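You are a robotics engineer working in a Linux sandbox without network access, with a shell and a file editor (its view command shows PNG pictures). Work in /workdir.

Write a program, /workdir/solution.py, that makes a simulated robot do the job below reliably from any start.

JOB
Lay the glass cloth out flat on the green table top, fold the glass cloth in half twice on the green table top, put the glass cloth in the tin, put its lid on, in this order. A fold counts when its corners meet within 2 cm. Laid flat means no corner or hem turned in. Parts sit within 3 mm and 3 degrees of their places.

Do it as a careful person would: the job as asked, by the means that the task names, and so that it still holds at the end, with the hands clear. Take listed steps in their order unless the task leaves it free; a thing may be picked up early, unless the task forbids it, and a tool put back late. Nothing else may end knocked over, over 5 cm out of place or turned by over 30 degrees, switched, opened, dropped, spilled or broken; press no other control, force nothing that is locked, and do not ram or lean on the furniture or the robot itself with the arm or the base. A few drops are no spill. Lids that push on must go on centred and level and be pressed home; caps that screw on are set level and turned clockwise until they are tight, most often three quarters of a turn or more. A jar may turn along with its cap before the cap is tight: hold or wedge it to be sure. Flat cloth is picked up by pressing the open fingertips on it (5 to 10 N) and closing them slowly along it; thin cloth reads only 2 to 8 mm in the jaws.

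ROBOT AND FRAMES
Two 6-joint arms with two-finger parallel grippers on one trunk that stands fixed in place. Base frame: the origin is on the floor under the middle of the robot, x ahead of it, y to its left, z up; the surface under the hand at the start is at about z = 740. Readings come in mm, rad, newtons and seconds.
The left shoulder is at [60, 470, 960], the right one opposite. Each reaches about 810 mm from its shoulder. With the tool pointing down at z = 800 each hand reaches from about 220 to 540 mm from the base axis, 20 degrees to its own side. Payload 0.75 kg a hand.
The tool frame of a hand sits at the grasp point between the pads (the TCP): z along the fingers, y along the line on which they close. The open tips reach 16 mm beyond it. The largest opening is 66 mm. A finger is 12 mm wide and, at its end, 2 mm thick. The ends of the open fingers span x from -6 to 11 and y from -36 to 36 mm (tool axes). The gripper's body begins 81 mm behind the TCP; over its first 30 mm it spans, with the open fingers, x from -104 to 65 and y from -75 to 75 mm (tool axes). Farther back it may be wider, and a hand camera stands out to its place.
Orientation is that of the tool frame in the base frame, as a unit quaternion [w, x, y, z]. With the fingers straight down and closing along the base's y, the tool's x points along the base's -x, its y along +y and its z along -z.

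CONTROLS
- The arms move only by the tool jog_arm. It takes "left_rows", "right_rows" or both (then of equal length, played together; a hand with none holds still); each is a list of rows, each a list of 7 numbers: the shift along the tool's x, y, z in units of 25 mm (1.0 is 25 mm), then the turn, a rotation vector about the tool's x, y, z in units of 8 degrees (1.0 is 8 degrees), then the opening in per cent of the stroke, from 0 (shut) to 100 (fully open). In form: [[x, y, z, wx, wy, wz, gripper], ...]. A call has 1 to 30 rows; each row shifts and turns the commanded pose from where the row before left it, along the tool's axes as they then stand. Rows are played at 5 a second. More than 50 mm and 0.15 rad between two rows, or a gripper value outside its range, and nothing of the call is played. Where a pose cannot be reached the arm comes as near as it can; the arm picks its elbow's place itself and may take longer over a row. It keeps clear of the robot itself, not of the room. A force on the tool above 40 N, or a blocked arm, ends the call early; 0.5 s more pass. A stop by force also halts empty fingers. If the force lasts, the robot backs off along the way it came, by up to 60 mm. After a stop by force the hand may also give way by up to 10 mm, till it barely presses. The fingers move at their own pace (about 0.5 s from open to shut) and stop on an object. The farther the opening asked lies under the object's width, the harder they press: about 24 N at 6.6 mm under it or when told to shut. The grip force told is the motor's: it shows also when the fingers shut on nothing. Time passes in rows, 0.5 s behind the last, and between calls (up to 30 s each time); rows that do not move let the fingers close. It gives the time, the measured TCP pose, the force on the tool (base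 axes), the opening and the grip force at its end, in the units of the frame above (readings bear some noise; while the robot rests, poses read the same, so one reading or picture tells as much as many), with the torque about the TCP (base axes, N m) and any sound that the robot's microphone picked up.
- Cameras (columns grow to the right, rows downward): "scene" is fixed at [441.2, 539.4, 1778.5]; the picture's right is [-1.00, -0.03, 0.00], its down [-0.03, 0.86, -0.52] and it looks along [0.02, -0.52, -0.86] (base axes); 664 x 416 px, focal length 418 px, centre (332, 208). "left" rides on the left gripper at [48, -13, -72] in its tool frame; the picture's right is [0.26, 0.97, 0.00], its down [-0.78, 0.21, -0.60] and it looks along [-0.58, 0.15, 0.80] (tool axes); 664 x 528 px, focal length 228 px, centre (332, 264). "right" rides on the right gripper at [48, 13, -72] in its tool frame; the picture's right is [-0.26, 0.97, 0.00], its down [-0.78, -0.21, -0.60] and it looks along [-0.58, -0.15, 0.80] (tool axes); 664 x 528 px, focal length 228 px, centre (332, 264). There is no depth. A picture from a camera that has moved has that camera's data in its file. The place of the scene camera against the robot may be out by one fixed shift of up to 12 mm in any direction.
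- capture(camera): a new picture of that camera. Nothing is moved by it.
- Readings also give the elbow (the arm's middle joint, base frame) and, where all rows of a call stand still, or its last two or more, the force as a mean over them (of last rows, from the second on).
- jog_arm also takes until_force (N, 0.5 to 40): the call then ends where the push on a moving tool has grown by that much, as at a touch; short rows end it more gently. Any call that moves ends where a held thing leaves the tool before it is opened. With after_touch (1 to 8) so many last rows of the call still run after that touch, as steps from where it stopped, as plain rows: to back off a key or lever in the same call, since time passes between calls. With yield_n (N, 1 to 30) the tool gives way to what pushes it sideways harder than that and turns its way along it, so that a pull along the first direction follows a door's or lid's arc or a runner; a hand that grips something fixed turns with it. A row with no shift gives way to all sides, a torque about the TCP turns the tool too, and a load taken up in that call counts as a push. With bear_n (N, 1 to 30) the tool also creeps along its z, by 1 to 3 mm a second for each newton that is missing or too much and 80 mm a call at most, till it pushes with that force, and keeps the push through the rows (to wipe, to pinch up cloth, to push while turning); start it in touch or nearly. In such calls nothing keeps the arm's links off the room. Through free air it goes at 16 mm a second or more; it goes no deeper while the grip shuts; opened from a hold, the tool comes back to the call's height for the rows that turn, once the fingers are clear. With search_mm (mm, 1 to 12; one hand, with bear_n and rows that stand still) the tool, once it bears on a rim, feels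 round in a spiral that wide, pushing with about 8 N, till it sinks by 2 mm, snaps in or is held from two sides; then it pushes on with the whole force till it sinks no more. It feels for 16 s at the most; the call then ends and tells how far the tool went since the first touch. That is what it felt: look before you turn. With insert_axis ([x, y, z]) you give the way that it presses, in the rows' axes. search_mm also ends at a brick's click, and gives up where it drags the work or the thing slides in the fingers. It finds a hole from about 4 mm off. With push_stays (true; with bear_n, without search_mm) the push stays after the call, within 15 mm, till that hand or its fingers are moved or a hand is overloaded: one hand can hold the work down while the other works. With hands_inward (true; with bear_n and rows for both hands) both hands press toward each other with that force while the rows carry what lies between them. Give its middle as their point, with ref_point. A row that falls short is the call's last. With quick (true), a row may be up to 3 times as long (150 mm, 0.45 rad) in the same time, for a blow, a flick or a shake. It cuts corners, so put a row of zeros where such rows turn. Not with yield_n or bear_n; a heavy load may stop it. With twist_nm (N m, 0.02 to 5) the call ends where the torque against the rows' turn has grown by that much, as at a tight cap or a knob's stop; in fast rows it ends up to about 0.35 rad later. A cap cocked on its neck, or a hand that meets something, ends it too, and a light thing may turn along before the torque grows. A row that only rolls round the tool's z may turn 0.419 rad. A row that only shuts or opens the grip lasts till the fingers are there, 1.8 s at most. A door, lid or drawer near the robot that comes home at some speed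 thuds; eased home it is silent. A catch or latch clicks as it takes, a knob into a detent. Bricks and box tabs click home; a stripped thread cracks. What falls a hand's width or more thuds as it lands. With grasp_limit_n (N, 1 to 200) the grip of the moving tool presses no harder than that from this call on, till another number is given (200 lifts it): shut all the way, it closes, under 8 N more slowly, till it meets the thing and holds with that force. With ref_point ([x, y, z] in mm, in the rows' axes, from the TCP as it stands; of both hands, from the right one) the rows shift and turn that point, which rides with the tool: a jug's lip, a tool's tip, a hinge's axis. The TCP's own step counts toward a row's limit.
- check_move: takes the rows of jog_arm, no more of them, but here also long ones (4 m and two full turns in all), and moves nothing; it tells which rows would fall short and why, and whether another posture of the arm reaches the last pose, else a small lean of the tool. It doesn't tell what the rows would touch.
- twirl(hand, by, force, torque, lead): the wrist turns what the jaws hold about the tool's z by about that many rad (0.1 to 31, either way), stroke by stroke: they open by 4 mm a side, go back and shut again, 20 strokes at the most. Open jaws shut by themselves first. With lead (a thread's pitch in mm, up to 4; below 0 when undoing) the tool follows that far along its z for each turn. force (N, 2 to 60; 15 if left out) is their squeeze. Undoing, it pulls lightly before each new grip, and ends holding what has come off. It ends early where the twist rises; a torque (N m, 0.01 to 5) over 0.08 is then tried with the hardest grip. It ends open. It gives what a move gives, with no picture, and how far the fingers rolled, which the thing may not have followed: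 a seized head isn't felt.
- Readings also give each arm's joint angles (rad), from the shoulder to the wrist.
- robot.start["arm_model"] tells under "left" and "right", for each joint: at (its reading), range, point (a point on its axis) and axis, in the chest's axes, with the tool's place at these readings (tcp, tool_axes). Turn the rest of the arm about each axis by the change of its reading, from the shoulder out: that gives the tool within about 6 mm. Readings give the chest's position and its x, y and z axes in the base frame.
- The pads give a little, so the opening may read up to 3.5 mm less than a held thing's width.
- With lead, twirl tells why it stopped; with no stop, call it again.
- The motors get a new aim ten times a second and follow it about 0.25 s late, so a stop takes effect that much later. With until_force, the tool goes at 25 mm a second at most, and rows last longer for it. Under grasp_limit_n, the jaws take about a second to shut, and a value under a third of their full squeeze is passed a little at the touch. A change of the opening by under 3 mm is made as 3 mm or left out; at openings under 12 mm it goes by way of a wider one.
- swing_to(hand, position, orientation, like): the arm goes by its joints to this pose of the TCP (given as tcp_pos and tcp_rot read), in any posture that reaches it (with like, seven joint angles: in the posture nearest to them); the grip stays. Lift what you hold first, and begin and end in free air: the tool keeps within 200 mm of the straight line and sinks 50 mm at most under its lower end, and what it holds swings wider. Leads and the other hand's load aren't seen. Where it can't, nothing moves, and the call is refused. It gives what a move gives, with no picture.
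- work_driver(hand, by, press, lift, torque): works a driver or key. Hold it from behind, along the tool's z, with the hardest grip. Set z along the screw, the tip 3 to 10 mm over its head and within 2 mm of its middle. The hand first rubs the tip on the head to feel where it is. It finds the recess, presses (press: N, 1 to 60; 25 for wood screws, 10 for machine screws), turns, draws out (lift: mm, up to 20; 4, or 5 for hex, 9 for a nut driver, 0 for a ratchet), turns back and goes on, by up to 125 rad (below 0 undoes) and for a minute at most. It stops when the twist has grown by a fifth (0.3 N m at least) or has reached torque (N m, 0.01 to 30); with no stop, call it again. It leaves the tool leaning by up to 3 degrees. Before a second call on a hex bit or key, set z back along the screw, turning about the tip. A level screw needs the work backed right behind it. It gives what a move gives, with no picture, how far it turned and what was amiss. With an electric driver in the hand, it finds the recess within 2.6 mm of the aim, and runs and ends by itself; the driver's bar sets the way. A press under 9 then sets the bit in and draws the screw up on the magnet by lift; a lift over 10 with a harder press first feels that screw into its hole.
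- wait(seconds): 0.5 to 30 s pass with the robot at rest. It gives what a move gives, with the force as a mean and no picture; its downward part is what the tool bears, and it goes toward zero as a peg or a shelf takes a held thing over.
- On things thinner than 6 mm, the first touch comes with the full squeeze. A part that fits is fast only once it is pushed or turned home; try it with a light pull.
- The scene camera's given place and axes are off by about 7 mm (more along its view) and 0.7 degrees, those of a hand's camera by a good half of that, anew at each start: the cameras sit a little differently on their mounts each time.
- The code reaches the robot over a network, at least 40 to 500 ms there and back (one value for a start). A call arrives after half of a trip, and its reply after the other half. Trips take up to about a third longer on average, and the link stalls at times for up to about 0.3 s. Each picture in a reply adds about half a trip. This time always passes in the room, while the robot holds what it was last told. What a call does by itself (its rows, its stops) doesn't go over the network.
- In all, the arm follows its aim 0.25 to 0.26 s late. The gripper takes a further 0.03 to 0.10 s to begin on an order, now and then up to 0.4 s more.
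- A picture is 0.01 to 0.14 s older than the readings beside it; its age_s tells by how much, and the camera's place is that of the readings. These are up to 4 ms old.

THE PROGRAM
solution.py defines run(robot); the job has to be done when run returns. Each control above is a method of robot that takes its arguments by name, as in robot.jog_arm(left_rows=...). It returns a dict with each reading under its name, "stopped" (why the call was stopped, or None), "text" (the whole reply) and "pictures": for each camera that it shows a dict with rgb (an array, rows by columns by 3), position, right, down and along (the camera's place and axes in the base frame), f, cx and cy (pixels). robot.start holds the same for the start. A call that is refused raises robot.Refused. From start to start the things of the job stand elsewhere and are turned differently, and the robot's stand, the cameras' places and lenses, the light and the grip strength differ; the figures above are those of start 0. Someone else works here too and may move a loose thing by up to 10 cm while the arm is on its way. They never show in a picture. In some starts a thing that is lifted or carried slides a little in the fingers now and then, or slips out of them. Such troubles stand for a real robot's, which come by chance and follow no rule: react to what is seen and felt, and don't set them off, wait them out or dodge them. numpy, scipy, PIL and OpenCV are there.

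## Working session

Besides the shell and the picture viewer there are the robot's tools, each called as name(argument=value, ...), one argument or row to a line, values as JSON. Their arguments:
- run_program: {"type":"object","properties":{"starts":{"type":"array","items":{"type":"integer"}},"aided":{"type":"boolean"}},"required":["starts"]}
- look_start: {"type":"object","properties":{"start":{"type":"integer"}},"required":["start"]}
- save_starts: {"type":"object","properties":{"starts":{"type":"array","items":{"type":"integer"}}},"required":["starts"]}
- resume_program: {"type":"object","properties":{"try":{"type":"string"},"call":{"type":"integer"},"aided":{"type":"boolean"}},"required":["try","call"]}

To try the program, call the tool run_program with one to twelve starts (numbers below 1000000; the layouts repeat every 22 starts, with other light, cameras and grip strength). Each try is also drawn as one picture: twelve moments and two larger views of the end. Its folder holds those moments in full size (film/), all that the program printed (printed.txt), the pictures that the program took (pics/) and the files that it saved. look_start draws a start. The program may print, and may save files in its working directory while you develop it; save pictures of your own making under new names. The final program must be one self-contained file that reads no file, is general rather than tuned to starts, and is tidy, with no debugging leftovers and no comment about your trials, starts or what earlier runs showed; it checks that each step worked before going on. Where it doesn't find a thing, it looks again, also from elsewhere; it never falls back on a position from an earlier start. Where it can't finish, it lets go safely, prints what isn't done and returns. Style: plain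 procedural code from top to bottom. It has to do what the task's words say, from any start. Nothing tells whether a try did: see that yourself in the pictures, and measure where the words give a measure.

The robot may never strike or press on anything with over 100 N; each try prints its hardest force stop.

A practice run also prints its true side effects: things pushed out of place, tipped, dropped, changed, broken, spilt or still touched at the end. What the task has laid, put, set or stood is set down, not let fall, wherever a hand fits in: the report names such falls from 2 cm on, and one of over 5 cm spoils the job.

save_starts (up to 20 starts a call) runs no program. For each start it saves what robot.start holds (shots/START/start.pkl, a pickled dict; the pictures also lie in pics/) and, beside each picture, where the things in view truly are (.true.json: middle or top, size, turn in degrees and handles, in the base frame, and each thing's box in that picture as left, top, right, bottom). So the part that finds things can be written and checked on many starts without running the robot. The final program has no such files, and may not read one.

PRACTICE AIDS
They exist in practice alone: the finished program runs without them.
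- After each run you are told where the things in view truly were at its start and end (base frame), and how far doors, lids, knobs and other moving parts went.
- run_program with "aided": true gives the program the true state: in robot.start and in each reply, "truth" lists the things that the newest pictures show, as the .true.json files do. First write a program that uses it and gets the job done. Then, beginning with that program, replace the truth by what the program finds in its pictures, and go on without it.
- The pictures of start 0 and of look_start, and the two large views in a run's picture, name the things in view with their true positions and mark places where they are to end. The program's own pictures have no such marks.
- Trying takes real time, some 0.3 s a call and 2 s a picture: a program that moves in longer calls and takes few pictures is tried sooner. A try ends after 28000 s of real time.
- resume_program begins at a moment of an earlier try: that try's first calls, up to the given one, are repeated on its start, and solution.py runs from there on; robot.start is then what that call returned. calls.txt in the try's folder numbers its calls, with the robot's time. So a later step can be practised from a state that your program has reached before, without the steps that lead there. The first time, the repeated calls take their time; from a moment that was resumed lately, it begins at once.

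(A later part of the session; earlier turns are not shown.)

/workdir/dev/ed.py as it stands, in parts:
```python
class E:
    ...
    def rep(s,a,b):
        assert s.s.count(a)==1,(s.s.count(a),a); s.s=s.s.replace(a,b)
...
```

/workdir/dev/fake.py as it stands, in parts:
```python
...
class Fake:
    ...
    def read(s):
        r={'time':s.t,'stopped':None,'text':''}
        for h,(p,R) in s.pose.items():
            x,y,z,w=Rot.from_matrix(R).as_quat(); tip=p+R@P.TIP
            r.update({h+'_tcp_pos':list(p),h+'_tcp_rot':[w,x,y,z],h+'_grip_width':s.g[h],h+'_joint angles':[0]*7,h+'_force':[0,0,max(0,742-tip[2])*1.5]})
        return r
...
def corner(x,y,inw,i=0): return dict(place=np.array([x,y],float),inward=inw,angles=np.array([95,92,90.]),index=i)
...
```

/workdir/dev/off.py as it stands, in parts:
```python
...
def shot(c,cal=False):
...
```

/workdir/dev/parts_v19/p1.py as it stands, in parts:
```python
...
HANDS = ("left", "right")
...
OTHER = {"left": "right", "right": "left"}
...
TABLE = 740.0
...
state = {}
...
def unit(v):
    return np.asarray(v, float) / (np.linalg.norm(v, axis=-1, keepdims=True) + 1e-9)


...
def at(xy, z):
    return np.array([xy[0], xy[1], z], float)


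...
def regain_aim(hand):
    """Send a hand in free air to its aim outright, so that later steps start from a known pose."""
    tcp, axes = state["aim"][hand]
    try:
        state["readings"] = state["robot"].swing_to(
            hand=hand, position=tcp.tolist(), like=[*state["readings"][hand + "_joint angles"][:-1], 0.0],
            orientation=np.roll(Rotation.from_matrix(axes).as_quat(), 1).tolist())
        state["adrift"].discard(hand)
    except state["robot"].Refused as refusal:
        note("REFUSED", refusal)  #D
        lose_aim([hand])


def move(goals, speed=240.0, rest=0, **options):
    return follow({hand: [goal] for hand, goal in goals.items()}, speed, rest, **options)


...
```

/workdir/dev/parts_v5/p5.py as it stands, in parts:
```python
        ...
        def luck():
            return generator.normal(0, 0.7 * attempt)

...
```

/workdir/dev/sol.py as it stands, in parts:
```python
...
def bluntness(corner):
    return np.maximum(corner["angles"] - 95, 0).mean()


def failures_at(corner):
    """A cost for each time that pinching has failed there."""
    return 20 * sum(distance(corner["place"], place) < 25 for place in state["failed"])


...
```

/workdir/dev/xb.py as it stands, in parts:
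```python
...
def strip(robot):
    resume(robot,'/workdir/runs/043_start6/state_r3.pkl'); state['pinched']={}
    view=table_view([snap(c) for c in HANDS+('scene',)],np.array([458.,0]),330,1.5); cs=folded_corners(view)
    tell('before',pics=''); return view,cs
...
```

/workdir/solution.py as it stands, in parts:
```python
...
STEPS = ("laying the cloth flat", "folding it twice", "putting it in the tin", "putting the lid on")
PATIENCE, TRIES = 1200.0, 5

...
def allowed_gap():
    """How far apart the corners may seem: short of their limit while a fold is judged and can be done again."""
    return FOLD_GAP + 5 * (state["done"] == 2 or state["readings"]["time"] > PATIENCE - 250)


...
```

```bash
cd /workdir; PYTHONPATH=dev python3 - <<'E'
from ed import E
with E('p5') as e:
    e.rep('''        aims = {hand: at(places[hand] - 0.6 * (depths[hand] + 2) * unit(out[hand]), floor - depths[hand]) for hand in places}
''','''        aims = {hand: at(places[hand] - 0.6 * (depths[hand] + 2) * unit(out[hand]), floor - depths[hand])
                for hand in places}
''')
    e.rep('''    move({hand: (at(place + drift[hand][:2], TABLE + 14), None, None) for hand, place in places.items()}, speed=60, rest=3)
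''','''    move({hand: (at(place + drift[hand][:2], TABLE + 14), None, None) for hand, place in places.items()},
         speed=60, rest=3)
''')
    e.rep('''    """The corners of the cloth if it is a full square with straight hems and whole corners, give or take leeway; else none."""
''','''    """The corners of the cloth if, give or take leeway, it is a full square with straight hems and whole corners."""
''')
    e.rep('''        corner["doubt"] = luck() + failures_at(corner) + (
            0.5 * bluntness(corner) - 0.4 * trailing if heaped or state["folds"] else bluntness(corner) - 0.025 * trailing)
''','''        corner["doubt"] = luck() + failures_at(corner) + (
            0.5 * bluntness(corner) - 0.4 * trailing if heaped or state["folds"]
            else bluntness(corner) - 0.025 * trailing)
''')
with E('p6') as e:
    e.rep('''                choices.append(({far: view["centre"] + reach * outward, OTHER[far]: view["centre"] - 125 * outward}, turn))
''','''                starts = {far: view["centre"] + reach * outward, OTHER[far]: view["centre"] - 125 * outward}
                choices.append((starts, turn))
''')
    e.rep('''    white, green = (map_coordinates(shot[key].astype(float), pixels.T[::-1], order=0).mean() for key in ("white", "green"))
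''','''    white, green = (map_coordinates(shot[key].astype(float), pixels.T[::-1], order=0).mean()
                    for key in ("white", "green"))
''')
with E('p9') as e:
    e.rep('''                  "folds": 0, "spine": 0.0, "free": "left", "overshoot": 0.0, "allowance": {hand: 0.0 for hand in HANDS},
''','''                  "folds": 0, "spine": 0.0, "free": "left", "overshoot": 0.0,
                  "allowance": {hand: 0.0 for hand in HANDS},
''')
E
grep -n -A3 "as refusal" dev/parts/p1.py
sed -i 's/except state\["robot"\].Refused as refusal:/except state["robot"].Refused:/' dev/parts/p1.py
grep -n "refusal" dev/parts/*.py
for p in p1 p2 p3 p4 p5 p6 p7; do tail -c 60 dev/parts/$p.py | cat -A | tail -2; head -2 dev/parts/$p.py | cat -A | cut -c1-50; done
```

```text
317:    except state["robot"].Refused as refusal:
318-        note("REFUSED", refusal)  #D
319-        lose_aim([hand])
320-
dev/parts/p1.py:318:        note("REFUSED", refusal)  #D
avel({hand: parking(hand) for hand in hands}, height=920.0)$
"""Lay the glass cloth flat, fold it twice, put it
$
    return np.percentile(rim, [3, 97], axis=0)$
$
$
# ------------------------------------------------
lace, way, side, bend in zip(places, inward, ahead, bends)]$
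$
# ------------------------------------------------
for x in (590, 570, 550, 530, 490)])$
    state["lid"] = lid$
$
# ------------------------------------------------
        centre = hang_and_lay(view, hem)$
    return centre$
$
# ------------------------------------------------
[2]["place"] - corners[3]["place"]) - 90$
    return corners$
$
$
raise Unfinished("the lid does not sit square on the tin")$
$
$
# ------------------------------------------------
```

```bash
cd /workdir; cp solution.py /tmp/old_final.py
sed -i 's/note("REFUSED", refusal)  #D/note("REFUSED")  #D/' dev/parts/p1.py
python3 - <<'E'
import glob
fs = sorted(glob.glob('/workdir/dev/parts/p*.py'))
for i, f in enumerate(fs):
    t = open(f).read().strip('\n')
    open(f, 'w').write(('\n\n' if i else '') + t + '\n')
E
dev/build.sh; (cd /tmp; timeout 100 python3 /workdir/dev/t9.py -35 | tail -3); dev/build.sh final
python3 - <<'E'
import ast, difflib, builtins, symtable
a=ast.unparse(ast.parse(open('/tmp/old_final.py').read())).splitlines()
src=open('/workdir/solution.py').read()
b=ast.unparse(ast.parse(src)).splitlines()
for l in difflib.unified_diff(a,b,lineterm='',n=0): print(l[:170])
# undefined / unused globals
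top=symtable.symtable(src,'s','exec')
defined={s.get_name() for s in top.get_symbols() if s.is_assigned() or s.is_imported()}
used=set()
def walk(t):
    for s in t.get_symbols():
        if s.is_referenced() and (t is top or s.is_global()): used.add(s.get_name())
    for c in t.get_children(): walk(c)
walk(top)
print('undefined', sorted(n for n in used-defined if not hasattr(builtins,n)))
print('unused', sorted(defined-used))
E
awk 'length>120' solution.py | wc -l; grep -c "#D" solution.py; cp solution.py dev/final_v20.py
```

```text
end      t 146 gap 276 bad 0  (150 200 930) hd -70 tl -0 ro 0 | (410 -432 756) hd -0 tl -0 ro 0
True
tin      t 150 gap 479 bad 0  (150 200 930) hd -70 tl -0 ro 0 | (410 -432 840) hd -0 tl -0 ro 0
--- 
+++ 
@@ -250 +250 @@
-    except state['robot'].Refused as refusal:
+    except state['robot'].Refused:
@@ -1188 +1188 @@
-    """The corners of the cloth if it is a full square with straight hems and whole corners, give or take leeway; else none."""
+    """The corners of the cloth if, give or take leeway, it is a full square with straight hems and whole corners."""
@@ -1443 +1443,2 @@
-                choices.append(({far: view['centre'] + reach * outward, OTHER[far]: view['centre'] - 125 * outward}, turn))
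+                starts = {far: view['centre'] + reach * outward, OTHER[far]: view['centre'] - 125 * outward}
+                choices.append((starts, turn))
undefined []
unused ['run']
0
0
```

run_program(
  starts=[110,111,112,113,114,115,116,117,118,119],
  aided=false,
)

```text
start 110: the program ran to its end; ended at 1015 s after 581 calls; force stops 0; side effects: none; picture: runs/058_start110/film.png
truly, at the start (base frame, mm): glass cloth middle [490.0, -174.0, 761.0], its own corners [[417.0, -138.0, 741.0], [398.0, -264.0, 741.0], [547.0, -149.0, 771.0], [539.0, -61.0, 741.0]], 24% lying open; green table top top [570.0, -135.0, 740.0], turned 90.0 degrees; tin top [410.0, -480.0, 744.0], turned -90.0 degrees; tin lid middle [502.0, 192.0, 757.0], turned 142.0 degrees; tin middle [410.0, -480.0, 765.0], turned -90.0 degrees
truly, at the end (base frame, mm): green table top top [570.0, -135.0, 740.0], turned 90.0 degrees; tin lid middle [410.0, -480.0, 799.0], turned 180.0 degrees; tube sleeve middle [363.0, 429.0, 775.0], turned -90.0 degrees; tube sleeve middle [363.0, 475.0, 775.0], turned -90.0 degrees; tube sleeve middle [411.0, 429.0, 775.0], turned -90.0 degrees; tube sleeve middle [411.0, 475.0, 775.0], turned -90.0 degrees; blue sample tube middle [459.0, 429.0, 785.0], turned -90.0 degrees; tube sleeve middle [363.0, 521.0, 775.0], turned -90.0 degrees; tin middle [410.0, -480.0, 765.0], turned -90.0 degrees; centrifuge tube rack middle [435.0, 475.0, 755.0], turned -90.0 degrees; red sample tube middle [459.0, 475.0, 785.0], turned -90.0 degrees; tube sleeve middle [411.0, 521.0, 775.0], turned -90.0 degrees

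start 111: the program ran to its end; ended at 1121 s after 685 calls; force stops 0; side effects: none; picture: runs/058_start111/film.png
truly, at the start (base frame, mm): glass cloth middle [470.0, -3.0, 761.0], its own corners [[381.0, 41.0, 741.0], [388.0, -84.0, 741.0], [502.0, -14.0, 804.0], [493.0, 113.0, 742.0]], 22% lying open; green table top top [570.0, -35.0, 740.0], turned 90.0 degrees; tin top [410.0, -380.0, 744.0], turned -90.0 degrees; tin lid middle [396.0, 251.0, 757.0], turned 18.0 degrees; tin middle [410.0, -380.0, 765.0], turned -90.0 degrees
truly, at the end (base frame, mm): green table top top [570.0, -35.0, 740.0], turned 90.0 degrees; tin top [410.0, -381.0, 744.0], turned -90.0 degrees; tin lid middle [409.0, -381.0, 799.0], turned 0.0 degrees; tin middle [410.0, -381.0, 765.0], turned -90.0 degrees; tube sleeve middle [363.0, 529.0, 775.0], turned -90.0 degrees; tube sleeve middle [411.0, 529.0, 775.0], turned -90.0 degrees

start 112: the program ran to its end; ended at 496 s after 262 calls; force stops 0; side effects: none; picture: runs/058_start112/film.png
truly, at the start (base frame, mm): glass cloth middle [484.0, 13.0, 756.0], its own corners [[417.0, 82.0, 752.0], [364.0, -34.0, 741.0], [557.0, -22.0, 741.0], [584.0, 106.0, 742.0]], 30% lying open; green table top top [570.0, -35.0, 740.0], turned 90.0 degrees; tin top [410.0, -380.0, 744.0], turned -90.0 degrees; tin lid middle [443.0, 276.0, 757.0], turned 82.0 degrees; tin middle [410.0, -380.0, 765.0], turned -90.0 degrees
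truly, at the end (base frame, mm): glass cloth middle [420.0, -390.0, 749.0], its own corners [[511.0, -304.0, 748.0], [508.0, -316.0, 747.0], [508.0, -315.0, 745.0], [504.0, -318.0, 762.0]], 26% lying open; green table top top [570.0, -35.0, 740.0], turned 90.0 degrees; tin top [409.0, -379.0, 744.0], turned -90.0 degrees; tin lid middle [408.0, -380.0, 799.0], turned 90.0 degrees; tin middle [409.0, -379.0, 765.0], turned -90.0 degrees; tube sleeve middle [363.0, 529.0, 775.0], turned -90.0 degrees

start 113: the program ran to its end; ended at 1354 s after 687 calls; force stops 0; side effects: none; picture: runs/058_start113/film.png
truly, at the start (base frame, mm): glass cloth middle [469.0, -72.0, 761.0], its own corners [[389.0, -28.0, 741.0], [388.0, -174.0, 741.0], [515.0, -68.0, 741.0], [428.0, 49.0, 741.0]], 25% lying open; green table top top [570.0, -35.0, 740.0], turned 90.0 degrees; tin top [410.0, -380.0, 744.0], turned -90.0 degrees; tin lid middle [428.0, 221.0, 757.0], turned 176.0 degrees; tin middle [410.0, -380.0, 765.0], turned -90.0 degrees
truly, at the end (base frame, mm): green table top top [570.0, -35.0, 740.0], turned 90.0 degrees; tin top [410.0, -380.0, 744.0], turned -90.0 degrees; tin lid middle [410.0, -380.0, 799.0], turned -180.0 degrees; tin middle [410.0, -380.0, 765.0], turned -90.0 degrees; tube sleeve middle [363.0, 529.0, 775.0], turned -90.0 degrees; tube sleeve middle [411.0, 529.0, 775.0], turned -90.0 degrees

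start 114: the program ran to its end; ended at 1225 s after 747 calls; force stops 0; side effects: none; picture: runs/058_start114/film.png
truly, at the start (base frame, mm): glass cloth middle [493.0, -51.0, 758.0], its own corners [[419.0, 7.0, 741.0], [373.0, -97.0, 741.0], [569.0, -58.0, 741.0], [543.0, 70.0, 741.0]], 28% lying open; tin top [410.0, -380.0, 744.0], turned -90.0 degrees; tin lid middle [438.0, 262.0, 757.0], turned -104.0 degrees; tin middle [410.0, -380.0, 765.0], turned -90.0 degrees
truly, at the end (base frame, mm): glass cloth middle [381.0, -78.0, 744.0], its own corners [[544.0, 97.0, 758.0], [499.0, -206.0, 741.0], [315.0, -161.0, 754.0], [196.0, 74.0, 746.0]], 84% lying open; green table top top [570.0, -35.0, 740.0], turned 90.0 degrees; tin top [410.0, -380.0, 744.0], turned -90.0 degrees; tin lid middle [589.0, 344.0, 757.0], turned -90.0 degrees; tin middle [410.0, -380.0, 765.0], turned -90.0 degrees; tube sleeve middle [363.0, 529.0, 775.0], turned -90.0 degrees; tube sleeve middle [411.0, 529.0, 775.0], turned -90.0 degrees
Not done: laying the cloth flat, folding it twice, putting it in the tin, putting the lid on (the cloth does not come to lie as it should).

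start 115: the program ran to its end; ended at 1291 s after 760 calls; force stops 1, the hardest at 40 N; side effects: none; picture: runs/058_start115/film.png
truly, at the start (base frame, mm): glass cloth middle [574.0, 64.0, 758.0], its own corners [[491.0, 125.0, 741.0], [473.0, -10.0, 741.0], [636.0, 42.0, 741.0], [656.0, 188.0, 741.0]], 27% lying open; green table top top [570.0, 65.0, 740.0], turned 90.0 degrees; tin top [410.0, -280.0, 744.0], turned -90.0 degrees; tin lid middle [559.0, 360.0, 757.0], turned 133.0 degrees; tin middle [410.0, -280.0, 765.0], turned -90.0 degrees; blue sample tube middle [459.0, 629.0, 785.0], turned -90.0 degrees; yellow sample tube middle [507.0, 629.0, 785.0], turned -90.0 degrees; tube sleeve middle [411.0, 629.0, 775.0], turned -90.0 degrees; tube sleeve middle [363.0, 629.0, 775.0], turned -90.0 degrees; red sample tube middle [459.0, 675.0, 785.0], turned -90.0 degrees; red sample tube middle [507.0, 675.0, 785.0], turned -90.0 degrees
truly, at the end (base frame, mm): glass cloth middle [370.0, -37.0, 754.0], its own corners [[298.0, 44.0, 750.0], [370.0, 47.0, 751.0], [383.0, 26.0, 741.0], [314.0, 31.0, 756.0]], 18% lying open; green table top top [570.0, 65.0, 740.0], turned 90.0 degrees; tin top [417.0, -303.0, 744.0], turned -84.0 degrees; tin lid middle [579.0, 437.0, 757.0], turned 179.0 degrees; tin middle [417.0, -303.0, 765.0], turned -84.0 degrees
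Not done: laying the cloth flat, folding it twice, putting it in the tin, putting the lid on (the cloth does not come to lie as it should).

start 116: the program ran to its end; ended at 944 s after 562 calls; force stops 0; side effects: none; picture: runs/058_start116/film.png
truly, at the start (base frame, mm): glass cloth middle [465.0, -1.0, 764.0], its own corners [[409.0, 48.0, 749.0], [372.0, -93.0, 741.0], [538.0, -2.0, 747.0], [461.0, 72.0, 741.0]], 22% lying open; green table top top [570.0, -35.0, 740.0], turned 90.0 degrees; tin top [410.0, -380.0, 744.0], turned -90.0 degrees; tin lid middle [450.0, 277.0, 757.0], turned -157.0 degrees; tin middle [410.0, -380.0, 765.0], turned -90.0 degrees
truly, at the end (base frame, mm): glass cloth middle [407.0, -387.0, 749.0], its own corners [[484.0, -296.0, 753.0], [468.0, -305.0, 757.0], [485.0, -310.0, 754.0], [483.0, -297.0, 750.0]], 25% lying open; green table top top [570.0, -35.0, 740.0], turned 90.0 degrees; tin top [410.0, -380.0, 744.0], turned -90.0 degrees; tin lid middle [409.0, -380.0, 799.0], turned 90.0 degrees; tin middle [410.0, -380.0, 765.0], turned -90.0 degrees; tube sleeve middle [363.0, 529.0, 775.0], turned -90.0 degrees; tube sleeve middle [411.0, 529.0, 775.0], turned -90.0 degrees

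start 117: the program ran to its end; ended at 1214 s after 685 calls; force stops 0; side effects: none; picture: runs/058_start117/film.png
truly, at the start (base frame, mm): glass cloth middle [530.0, 42.0, 759.0], its own corners [[440.0, 112.0, 741.0], [407.0, -23.0, 741.0], [622.0, 29.0, 759.0], [642.0, 150.0, 741.0]], 26% lying open; green table top top [570.0, 65.0, 740.0], turned 90.0 degrees; tin top [410.0, -280.0, 744.0], turned -90.0 degrees; tin lid middle [597.0, 414.0, 757.0], turned -2.0 degrees; tin middle [410.0, -280.0, 765.0], turned -90.0 degrees
truly, at the end (base frame, mm): glass cloth middle [418.0, 29.0, 742.0], its own corners [[601.0, -143.0, 743.0], [249.0, -152.0, 750.0], [235.0, 200.0, 748.0], [573.0, 191.0, 741.0]], 98% lying open; green table top top [570.0, 65.0, 740.0], turned 90.0 degrees; tin top [415.0, -294.0, 744.0], turned -87.0 degrees; tin lid middle [597.0, 414.0, 757.0], turned -2.0 degrees; tin middle [415.0, -294.0, 765.0], turned -87.0 degrees
Not done: laying the cloth flat, folding it twice, putting it in the tin, putting the lid on (the cloth does not come to lie as it should).

start 118: the program ran to its end; ended at 487 s after 329 calls; force stops 1, the hardest at 40 N; side effects: none; picture: runs/058_start118/film.png
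truly, at the start (base frame, mm): glass cloth middle [520.0, 64.0, 762.0], its own corners [[435.0, 89.0, 741.0], [452.0, -42.0, 741.0], [561.0, 74.0, 803.0], [539.0, 202.0, 741.0]], 21% lying open; tin top [410.0, -280.0, 744.0], turned -90.0 degrees; tin lid middle [465.0, 334.0, 757.0], turned 6.0 degrees; tin middle [410.0, -280.0, 765.0], turned -90.0 degrees
truly, at the end (base frame, mm): glass cloth middle [414.0, -295.0, 750.0], its own corners [[502.0, -208.0, 750.0], [485.0, -208.0, 747.0], [485.0, -206.0, 745.0], [502.0, -214.0, 763.0]], 26% lying open; green table top top [570.0, 65.0, 740.0], turned 90.0 degrees; tin top [413.0, -287.0, 744.0], turned -88.0 degrees; tin lid middle [414.0, -286.0, 799.0], turned -88.0 degrees; tin middle [413.0, -287.0, 765.0], turned -88.0 degrees

start 119: the program ran to its end; ended at 1209 s after 650 calls; force stops 0; side effects: none; picture: runs/058_start119/film.png
truly, at the start (base frame, mm): glass cloth middle [476.0, -150.0, 759.0], its own corners [[386.0, -132.0, 741.0], [399.0, -252.0, 741.0], [546.0, -132.0, 741.0], [444.0, -41.0, 741.0]], 24% lying open; green table top top [570.0, -135.0, 740.0], turned 90.0 degrees; tin top [410.0, -480.0, 744.0], turned -90.0 degrees; tin lid middle [408.0, 161.0, 757.0], turned -57.0 degrees; tin middle [410.0, -480.0, 765.0], turned -90.0 degrees; tube sleeve middle [363.0, 429.0, 775.0], turned -90.0 degrees
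truly, at the end (base frame, mm): green table top top [570.0, -135.0, 740.0], turned 90.0 degrees; tin lid middle [410.0, -480.0, 799.0], turned 0.0 degrees; tube sleeve middle [363.0, 429.0, 775.0], turned -90.0 degrees; tube sleeve middle [411.0, 429.0, 775.0], turned -90.0 degrees; tube sleeve middle [363.0, 475.0, 775.0], turned -90.0 degrees; tube sleeve middle [411.0, 475.0, 775.0], turned -90.0 degrees; blue sample tube middle [459.0, 429.0, 785.0], turned -90.0 degrees; tube sleeve middle [363.0, 521.0, 775.0], turned -90.0 degrees; tin middle [410.0, -480.0, 765.0], turned -90.0 degrees; centrifuge tube rack middle [435.0, 475.0, 755.0], turned -90.0 degrees; red sample tube middle [459.0, 475.0, 785.0], turned -90.0 degrees; tube sleeve middle [411.0, 521.0, 775.0], turned -90.0 degrees; yellow sample tube middle [507.0, 429.0, 785.0], turned -90.0 degrees
```

```bash
cd /workdir; cmp solution.py dev/final_v20.py && echo same; python3 - <<'E'
import numpy as np, itertools
for n,c in {112:[[511,-304,748],[508,-316,747],[508,-315,745],[504,-318,762]],116:[[484,-296,753],[468,-305,757],[485,-310,754],[483,-297,750]],118:[[502,-208,750],[485,-208,747],[485,-206,745],[502,-214,763]]}.items():
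    c=np.array(c,float)
    print(n, max(np.linalg.norm(a-b) for a,b in itertools.combinations(c,2)).round(1), max(np.linalg.norm((a-b)[:2]) for a,b in itertools.combinations(c,2)).round(1))
E
ls runs/058_start110; for s in 110 111 113 119; do ls runs/058_start$s/pics | tail -2; done; cat runs/058_start11*/printed.txt | head
```

```text
same
112 21.0 15.7
116 18.8 18.4
118 26.0 18.8
calls.txt
film
film.png
pics
printed.txt
solution.py
628_right.json
628_right.png
730_right.json
730_right.png
736_right.json
736_right.png
695_right.json
695_right.png
Not done: laying the cloth flat, folding it twice, putting it in the tin, putting the lid on (the cloth does not come to lie as it should).
Not done: laying the cloth flat, folding it twice, putting it in the tin, putting the lid on (the cloth does not come to lie as it should).
Not done: laying the cloth flat, folding it twice, putting it in the tin, putting the lid on (the cloth does not come to lie as it should).
```

View /workdir/runs/058_start110/film.png

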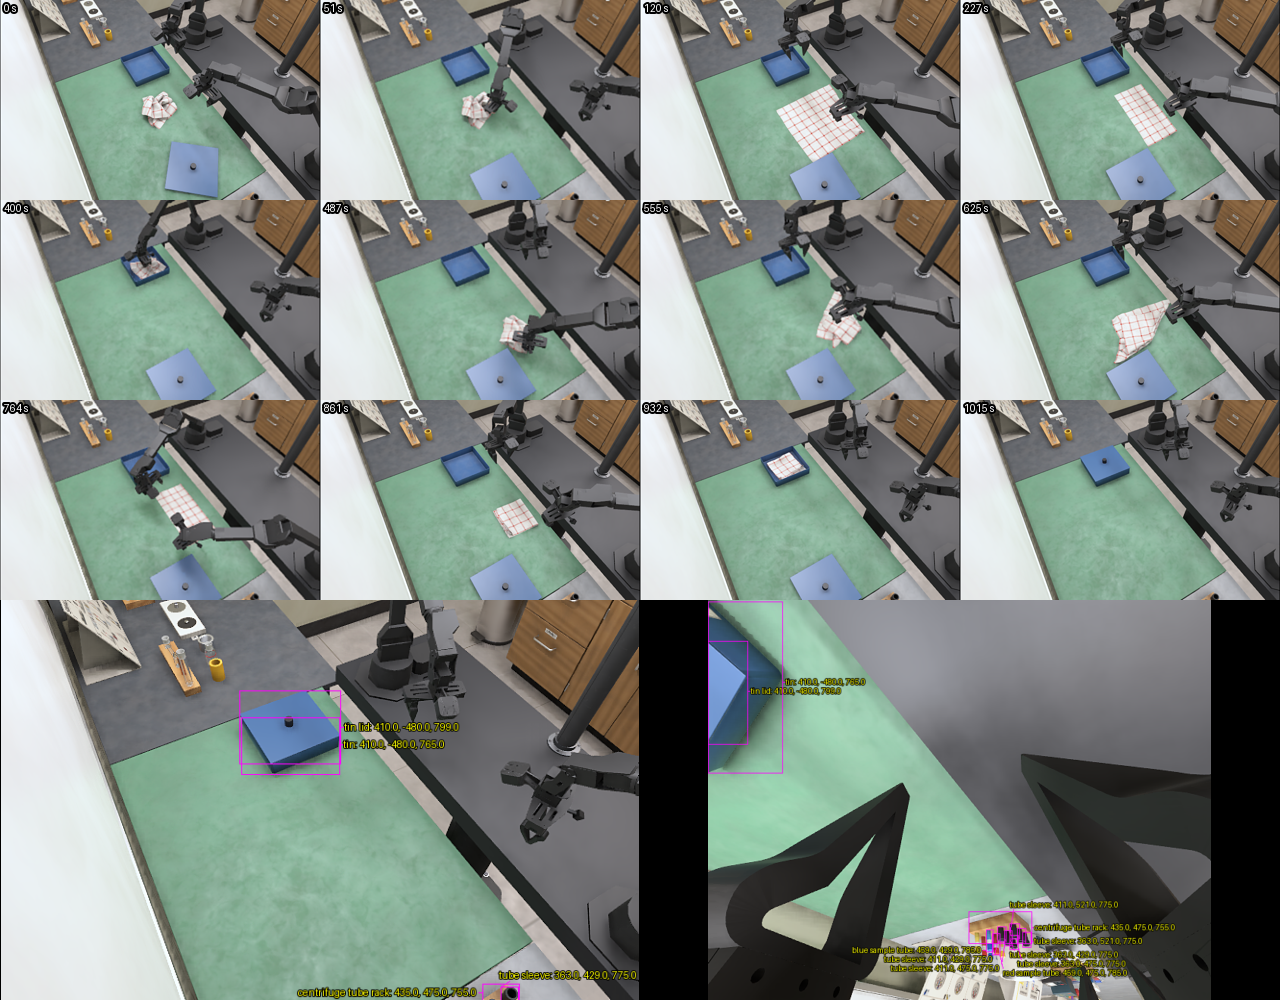

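View /workdir/runs/058_start119/film.png

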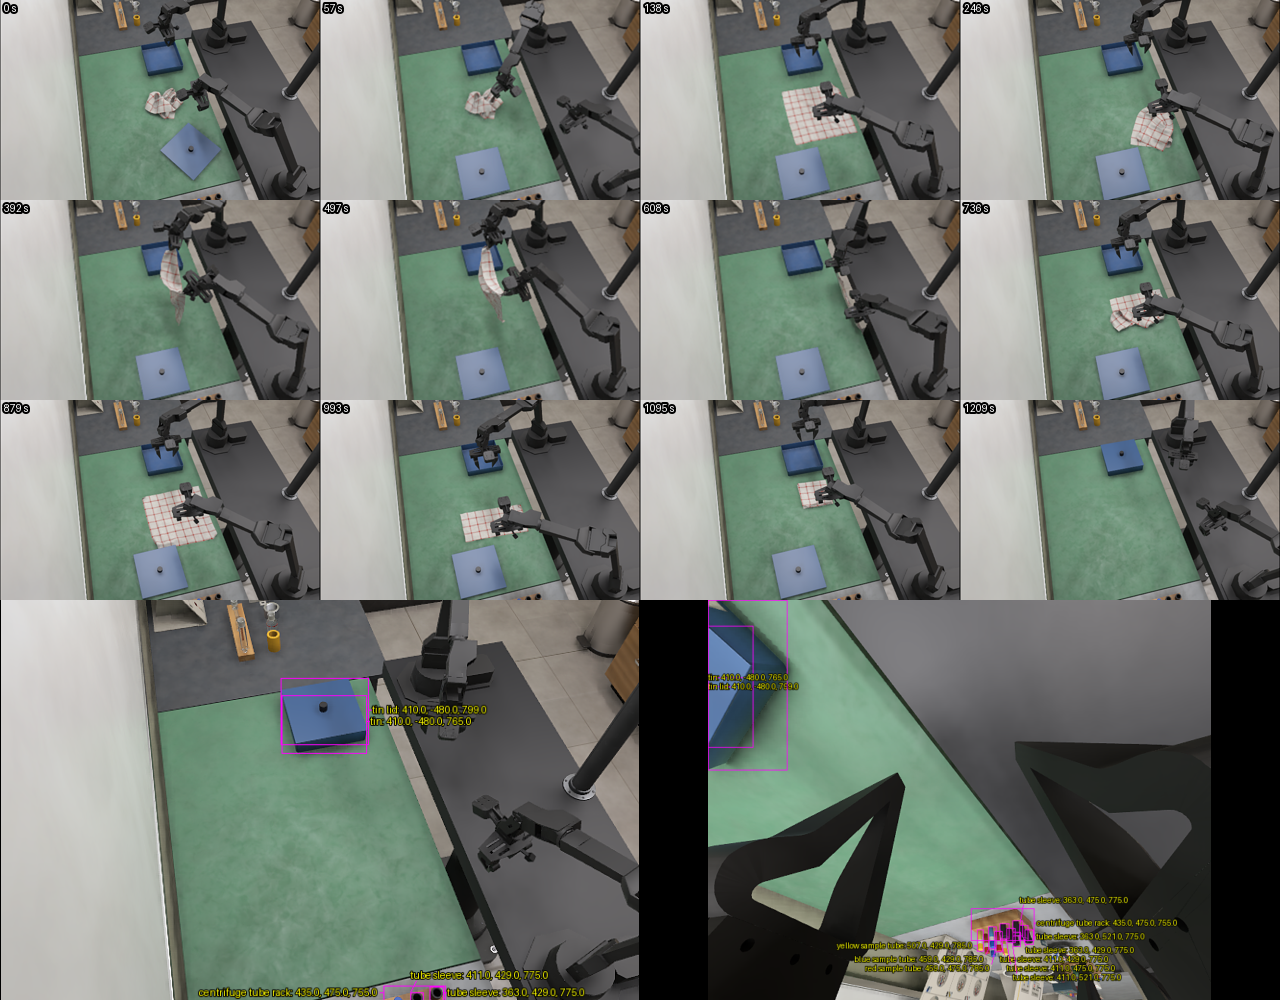

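```bash
cd /workdir; timeout 40 python3 - <<'E'
import cv2, glob, numpy as np, json
fs=[cv2.imread(f'runs/058_start{s}/film.png')[:600] for s in (114,115,117)]
cv2.imwrite('/tmp/fails.png', np.vstack(fs))
tiles=[]
for s in (110,111,113,119):
    best=None
    for f in sorted(glob.glob(f'runs/058_start{s}/pics/*_right.png'))[::-1][:25]:
        im=cv2.imread(f); b,g,r=[im[...,k].astype(int) for k in range(3)]
        red=((r-g>25)&(r-b>15)).sum()
        if red>500:
            best=im; break
    if best is None: best=np.zeros((528,664,3),np.uint8); f='none'
    t=cv2.resize(best[40:400,130:530],None,fx=1.8,fy=1.8,interpolation=cv2.INTER_CUBIC)
    cv2.putText(t,f'{s} {f[-14:]}',(8,24),0,0.8,(0,255,255),2); tiles.append(t)
cv2.imwrite('/tmp/tins.png', np.vstack([np.hstack(tiles[:2]),np.hstack(tiles[2:])]))
E
grep -h -i "stop" runs/058_start115/calls.txt runs/058_start118/calls.txt | cut -c1-200 | head -5
```

```text
(no output)
```

View /tmp/fails.png

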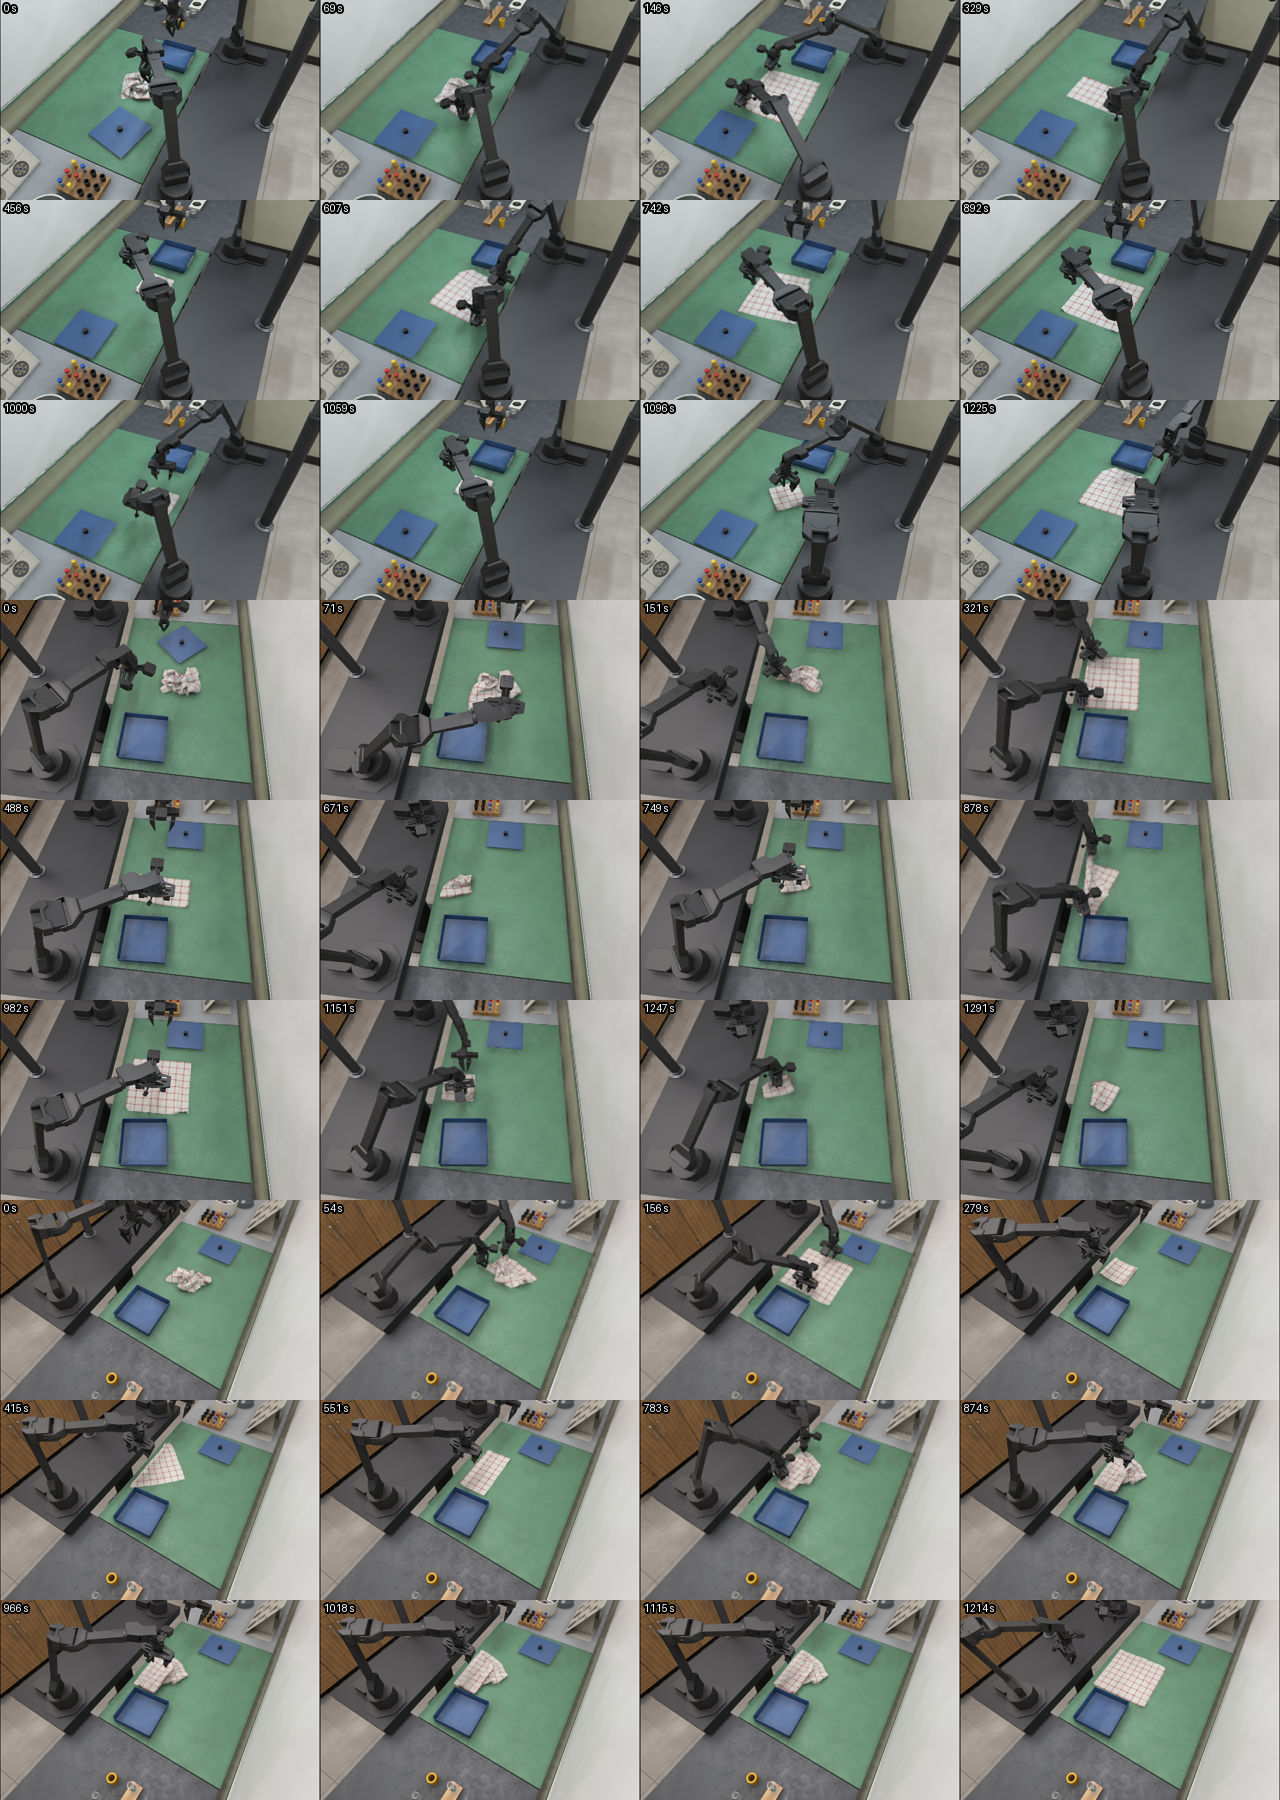

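View /tmp/tins.png

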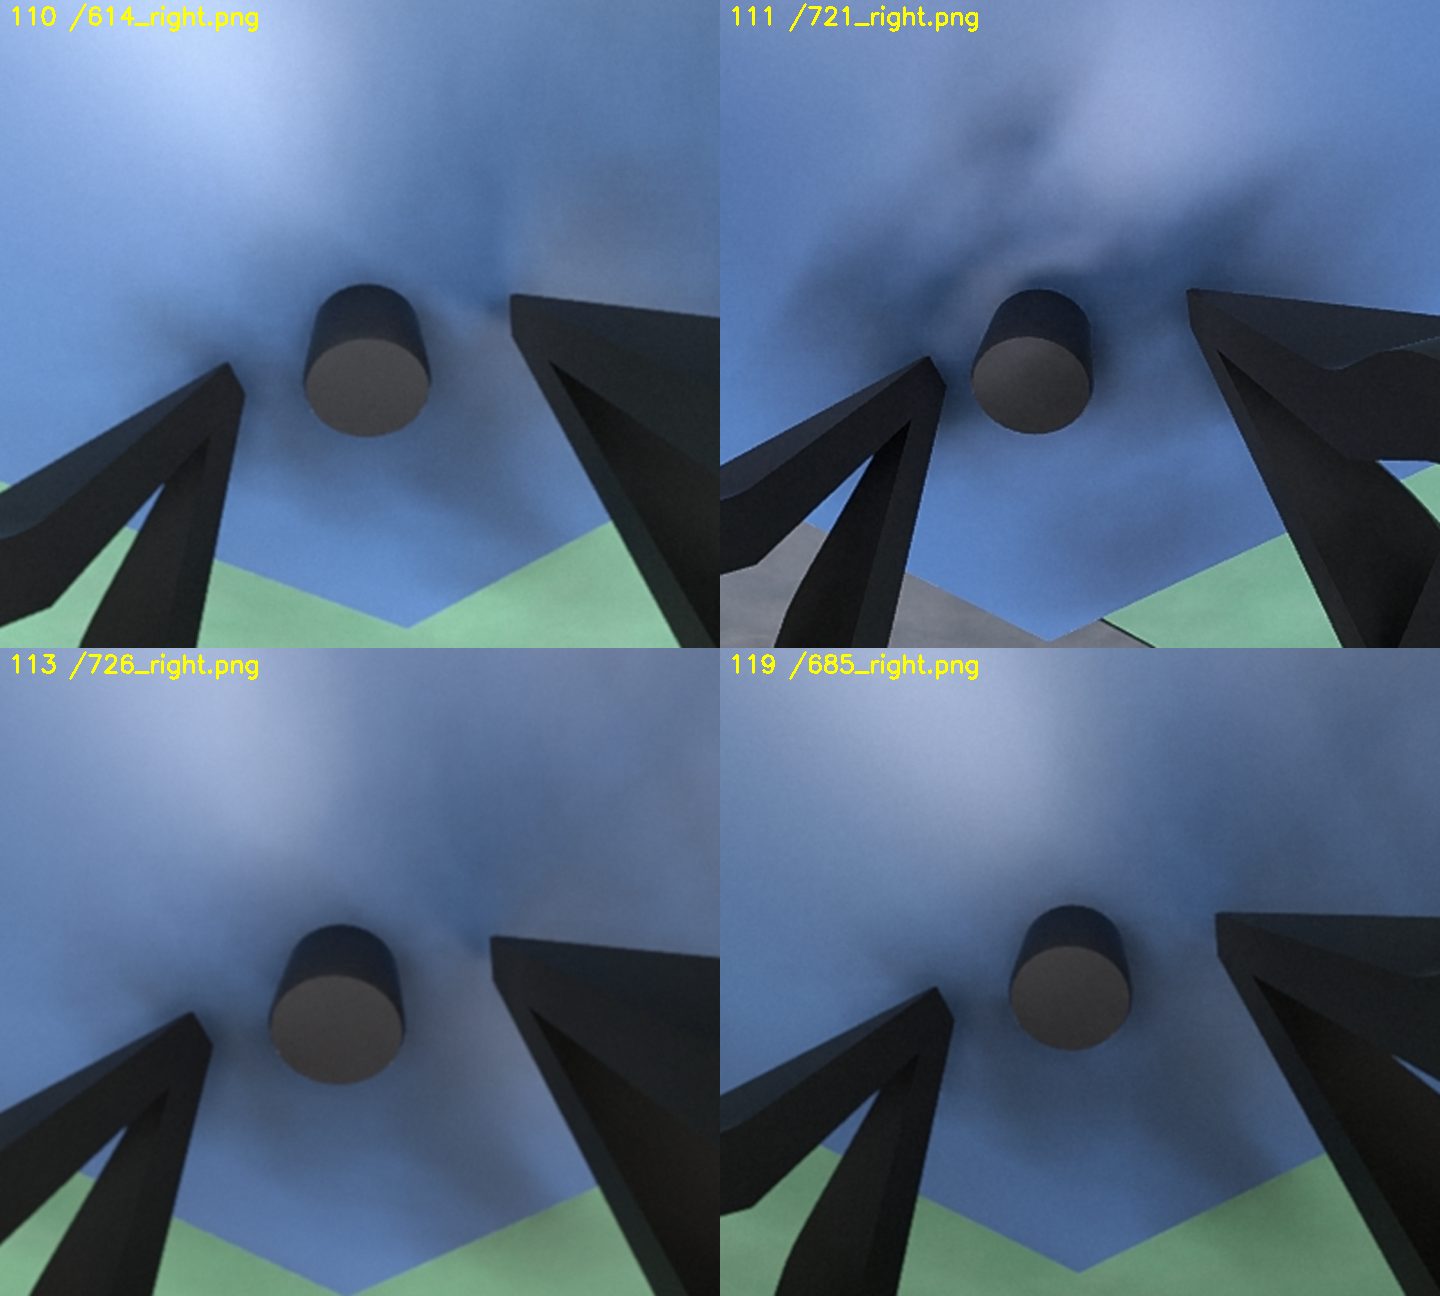

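```bash
cd /workdir; python3 - <<'E'
s=open('solution.py').read()
for a,b in (('PATIENCE, TRIES = 1200.0, 5','STRICT_UNTIL, PATIENCE, TRIES = 950.0, 3000.0, 5'),
            ('state["readings"]["time"] > PATIENCE - 250)','state["readings"]["time"] > STRICT_UNTIL)')):
    assert s.count(a)==1; s=s.replace(a,b)
compile(s,'s','exec'); open('solution.py','w').write(s)
E
diff dev/final_v20.py solution.py; python3 -c "import solution; print(solution.PATIENCE, solution.STRICT_UNTIL)"
timeout 40 python3 - <<'E'
import cv2, glob, numpy as np
tiles=[]
for s in (110,111,113,119):
    best=None
    for f in sorted(glob.glob(f'runs/058_start{s}/pics/*_right.png'))[::-1][:25]:
        im=cv2.imread(f); c=im[150:330,250:410].astype(int); b,g,r=c[...,0],c[...,1],c[...,2]
        if ((r-g>12)&(r-b>8)).sum()>150:
            best=im; break
    if best is None: best=np.zeros((528,664,3),np.uint8); f='none'
    t=cv2.resize(best[130:350,210:450],None,fx=2.6,fy=2.6,interpolation=cv2.INTER_CUBIC)
    cv2.putText(t,f'{s} {f[-14:]}',(8,24),0,0.8,(0,255,255),2); tiles.append(t)
cv2.imwrite('/tmp/tins2.png', np.vstack([np.hstack(tiles[:2]),np.hstack(tiles[2:])]))
E
```

```text
2071c2071
< PATIENCE, TRIES = 1200.0, 5
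---
> STRICT_UNTIL, PATIENCE, TRIES = 950.0, 3000.0, 5
2100c2100
<     return FOLD_GAP + 5 * (state["done"] == 2 or state["readings"]["time"] > PATIENCE - 250)
---
>     return FOLD_GAP + 5 * (state["done"] == 2 or state["readings"]["time"] > STRICT_UNTIL)
3000.0 950.0
```

View /tmp/tins2.png

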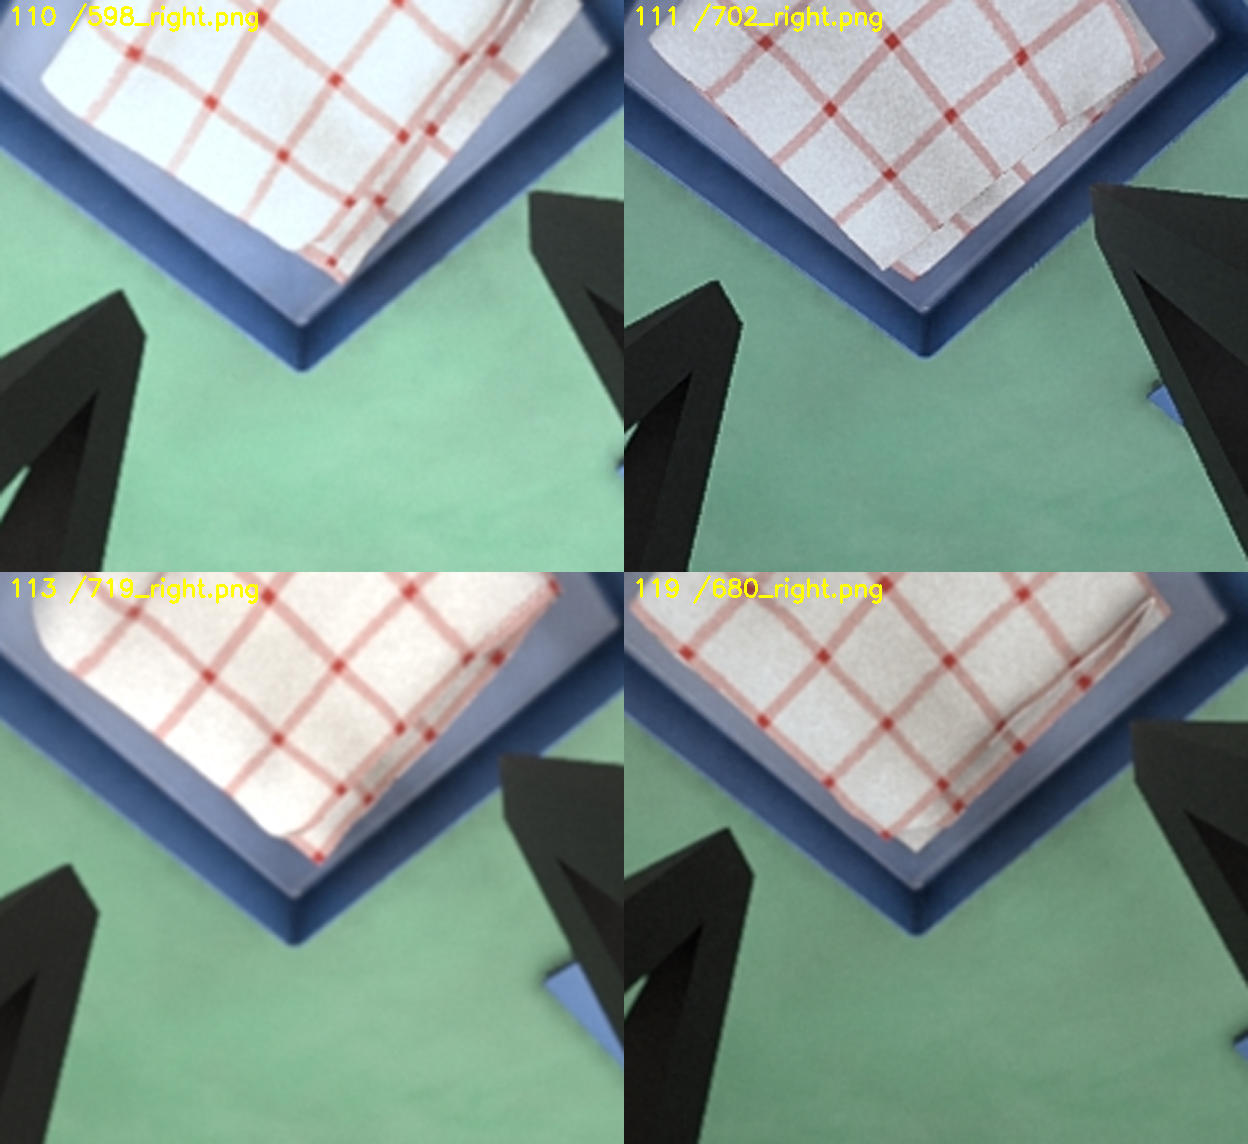

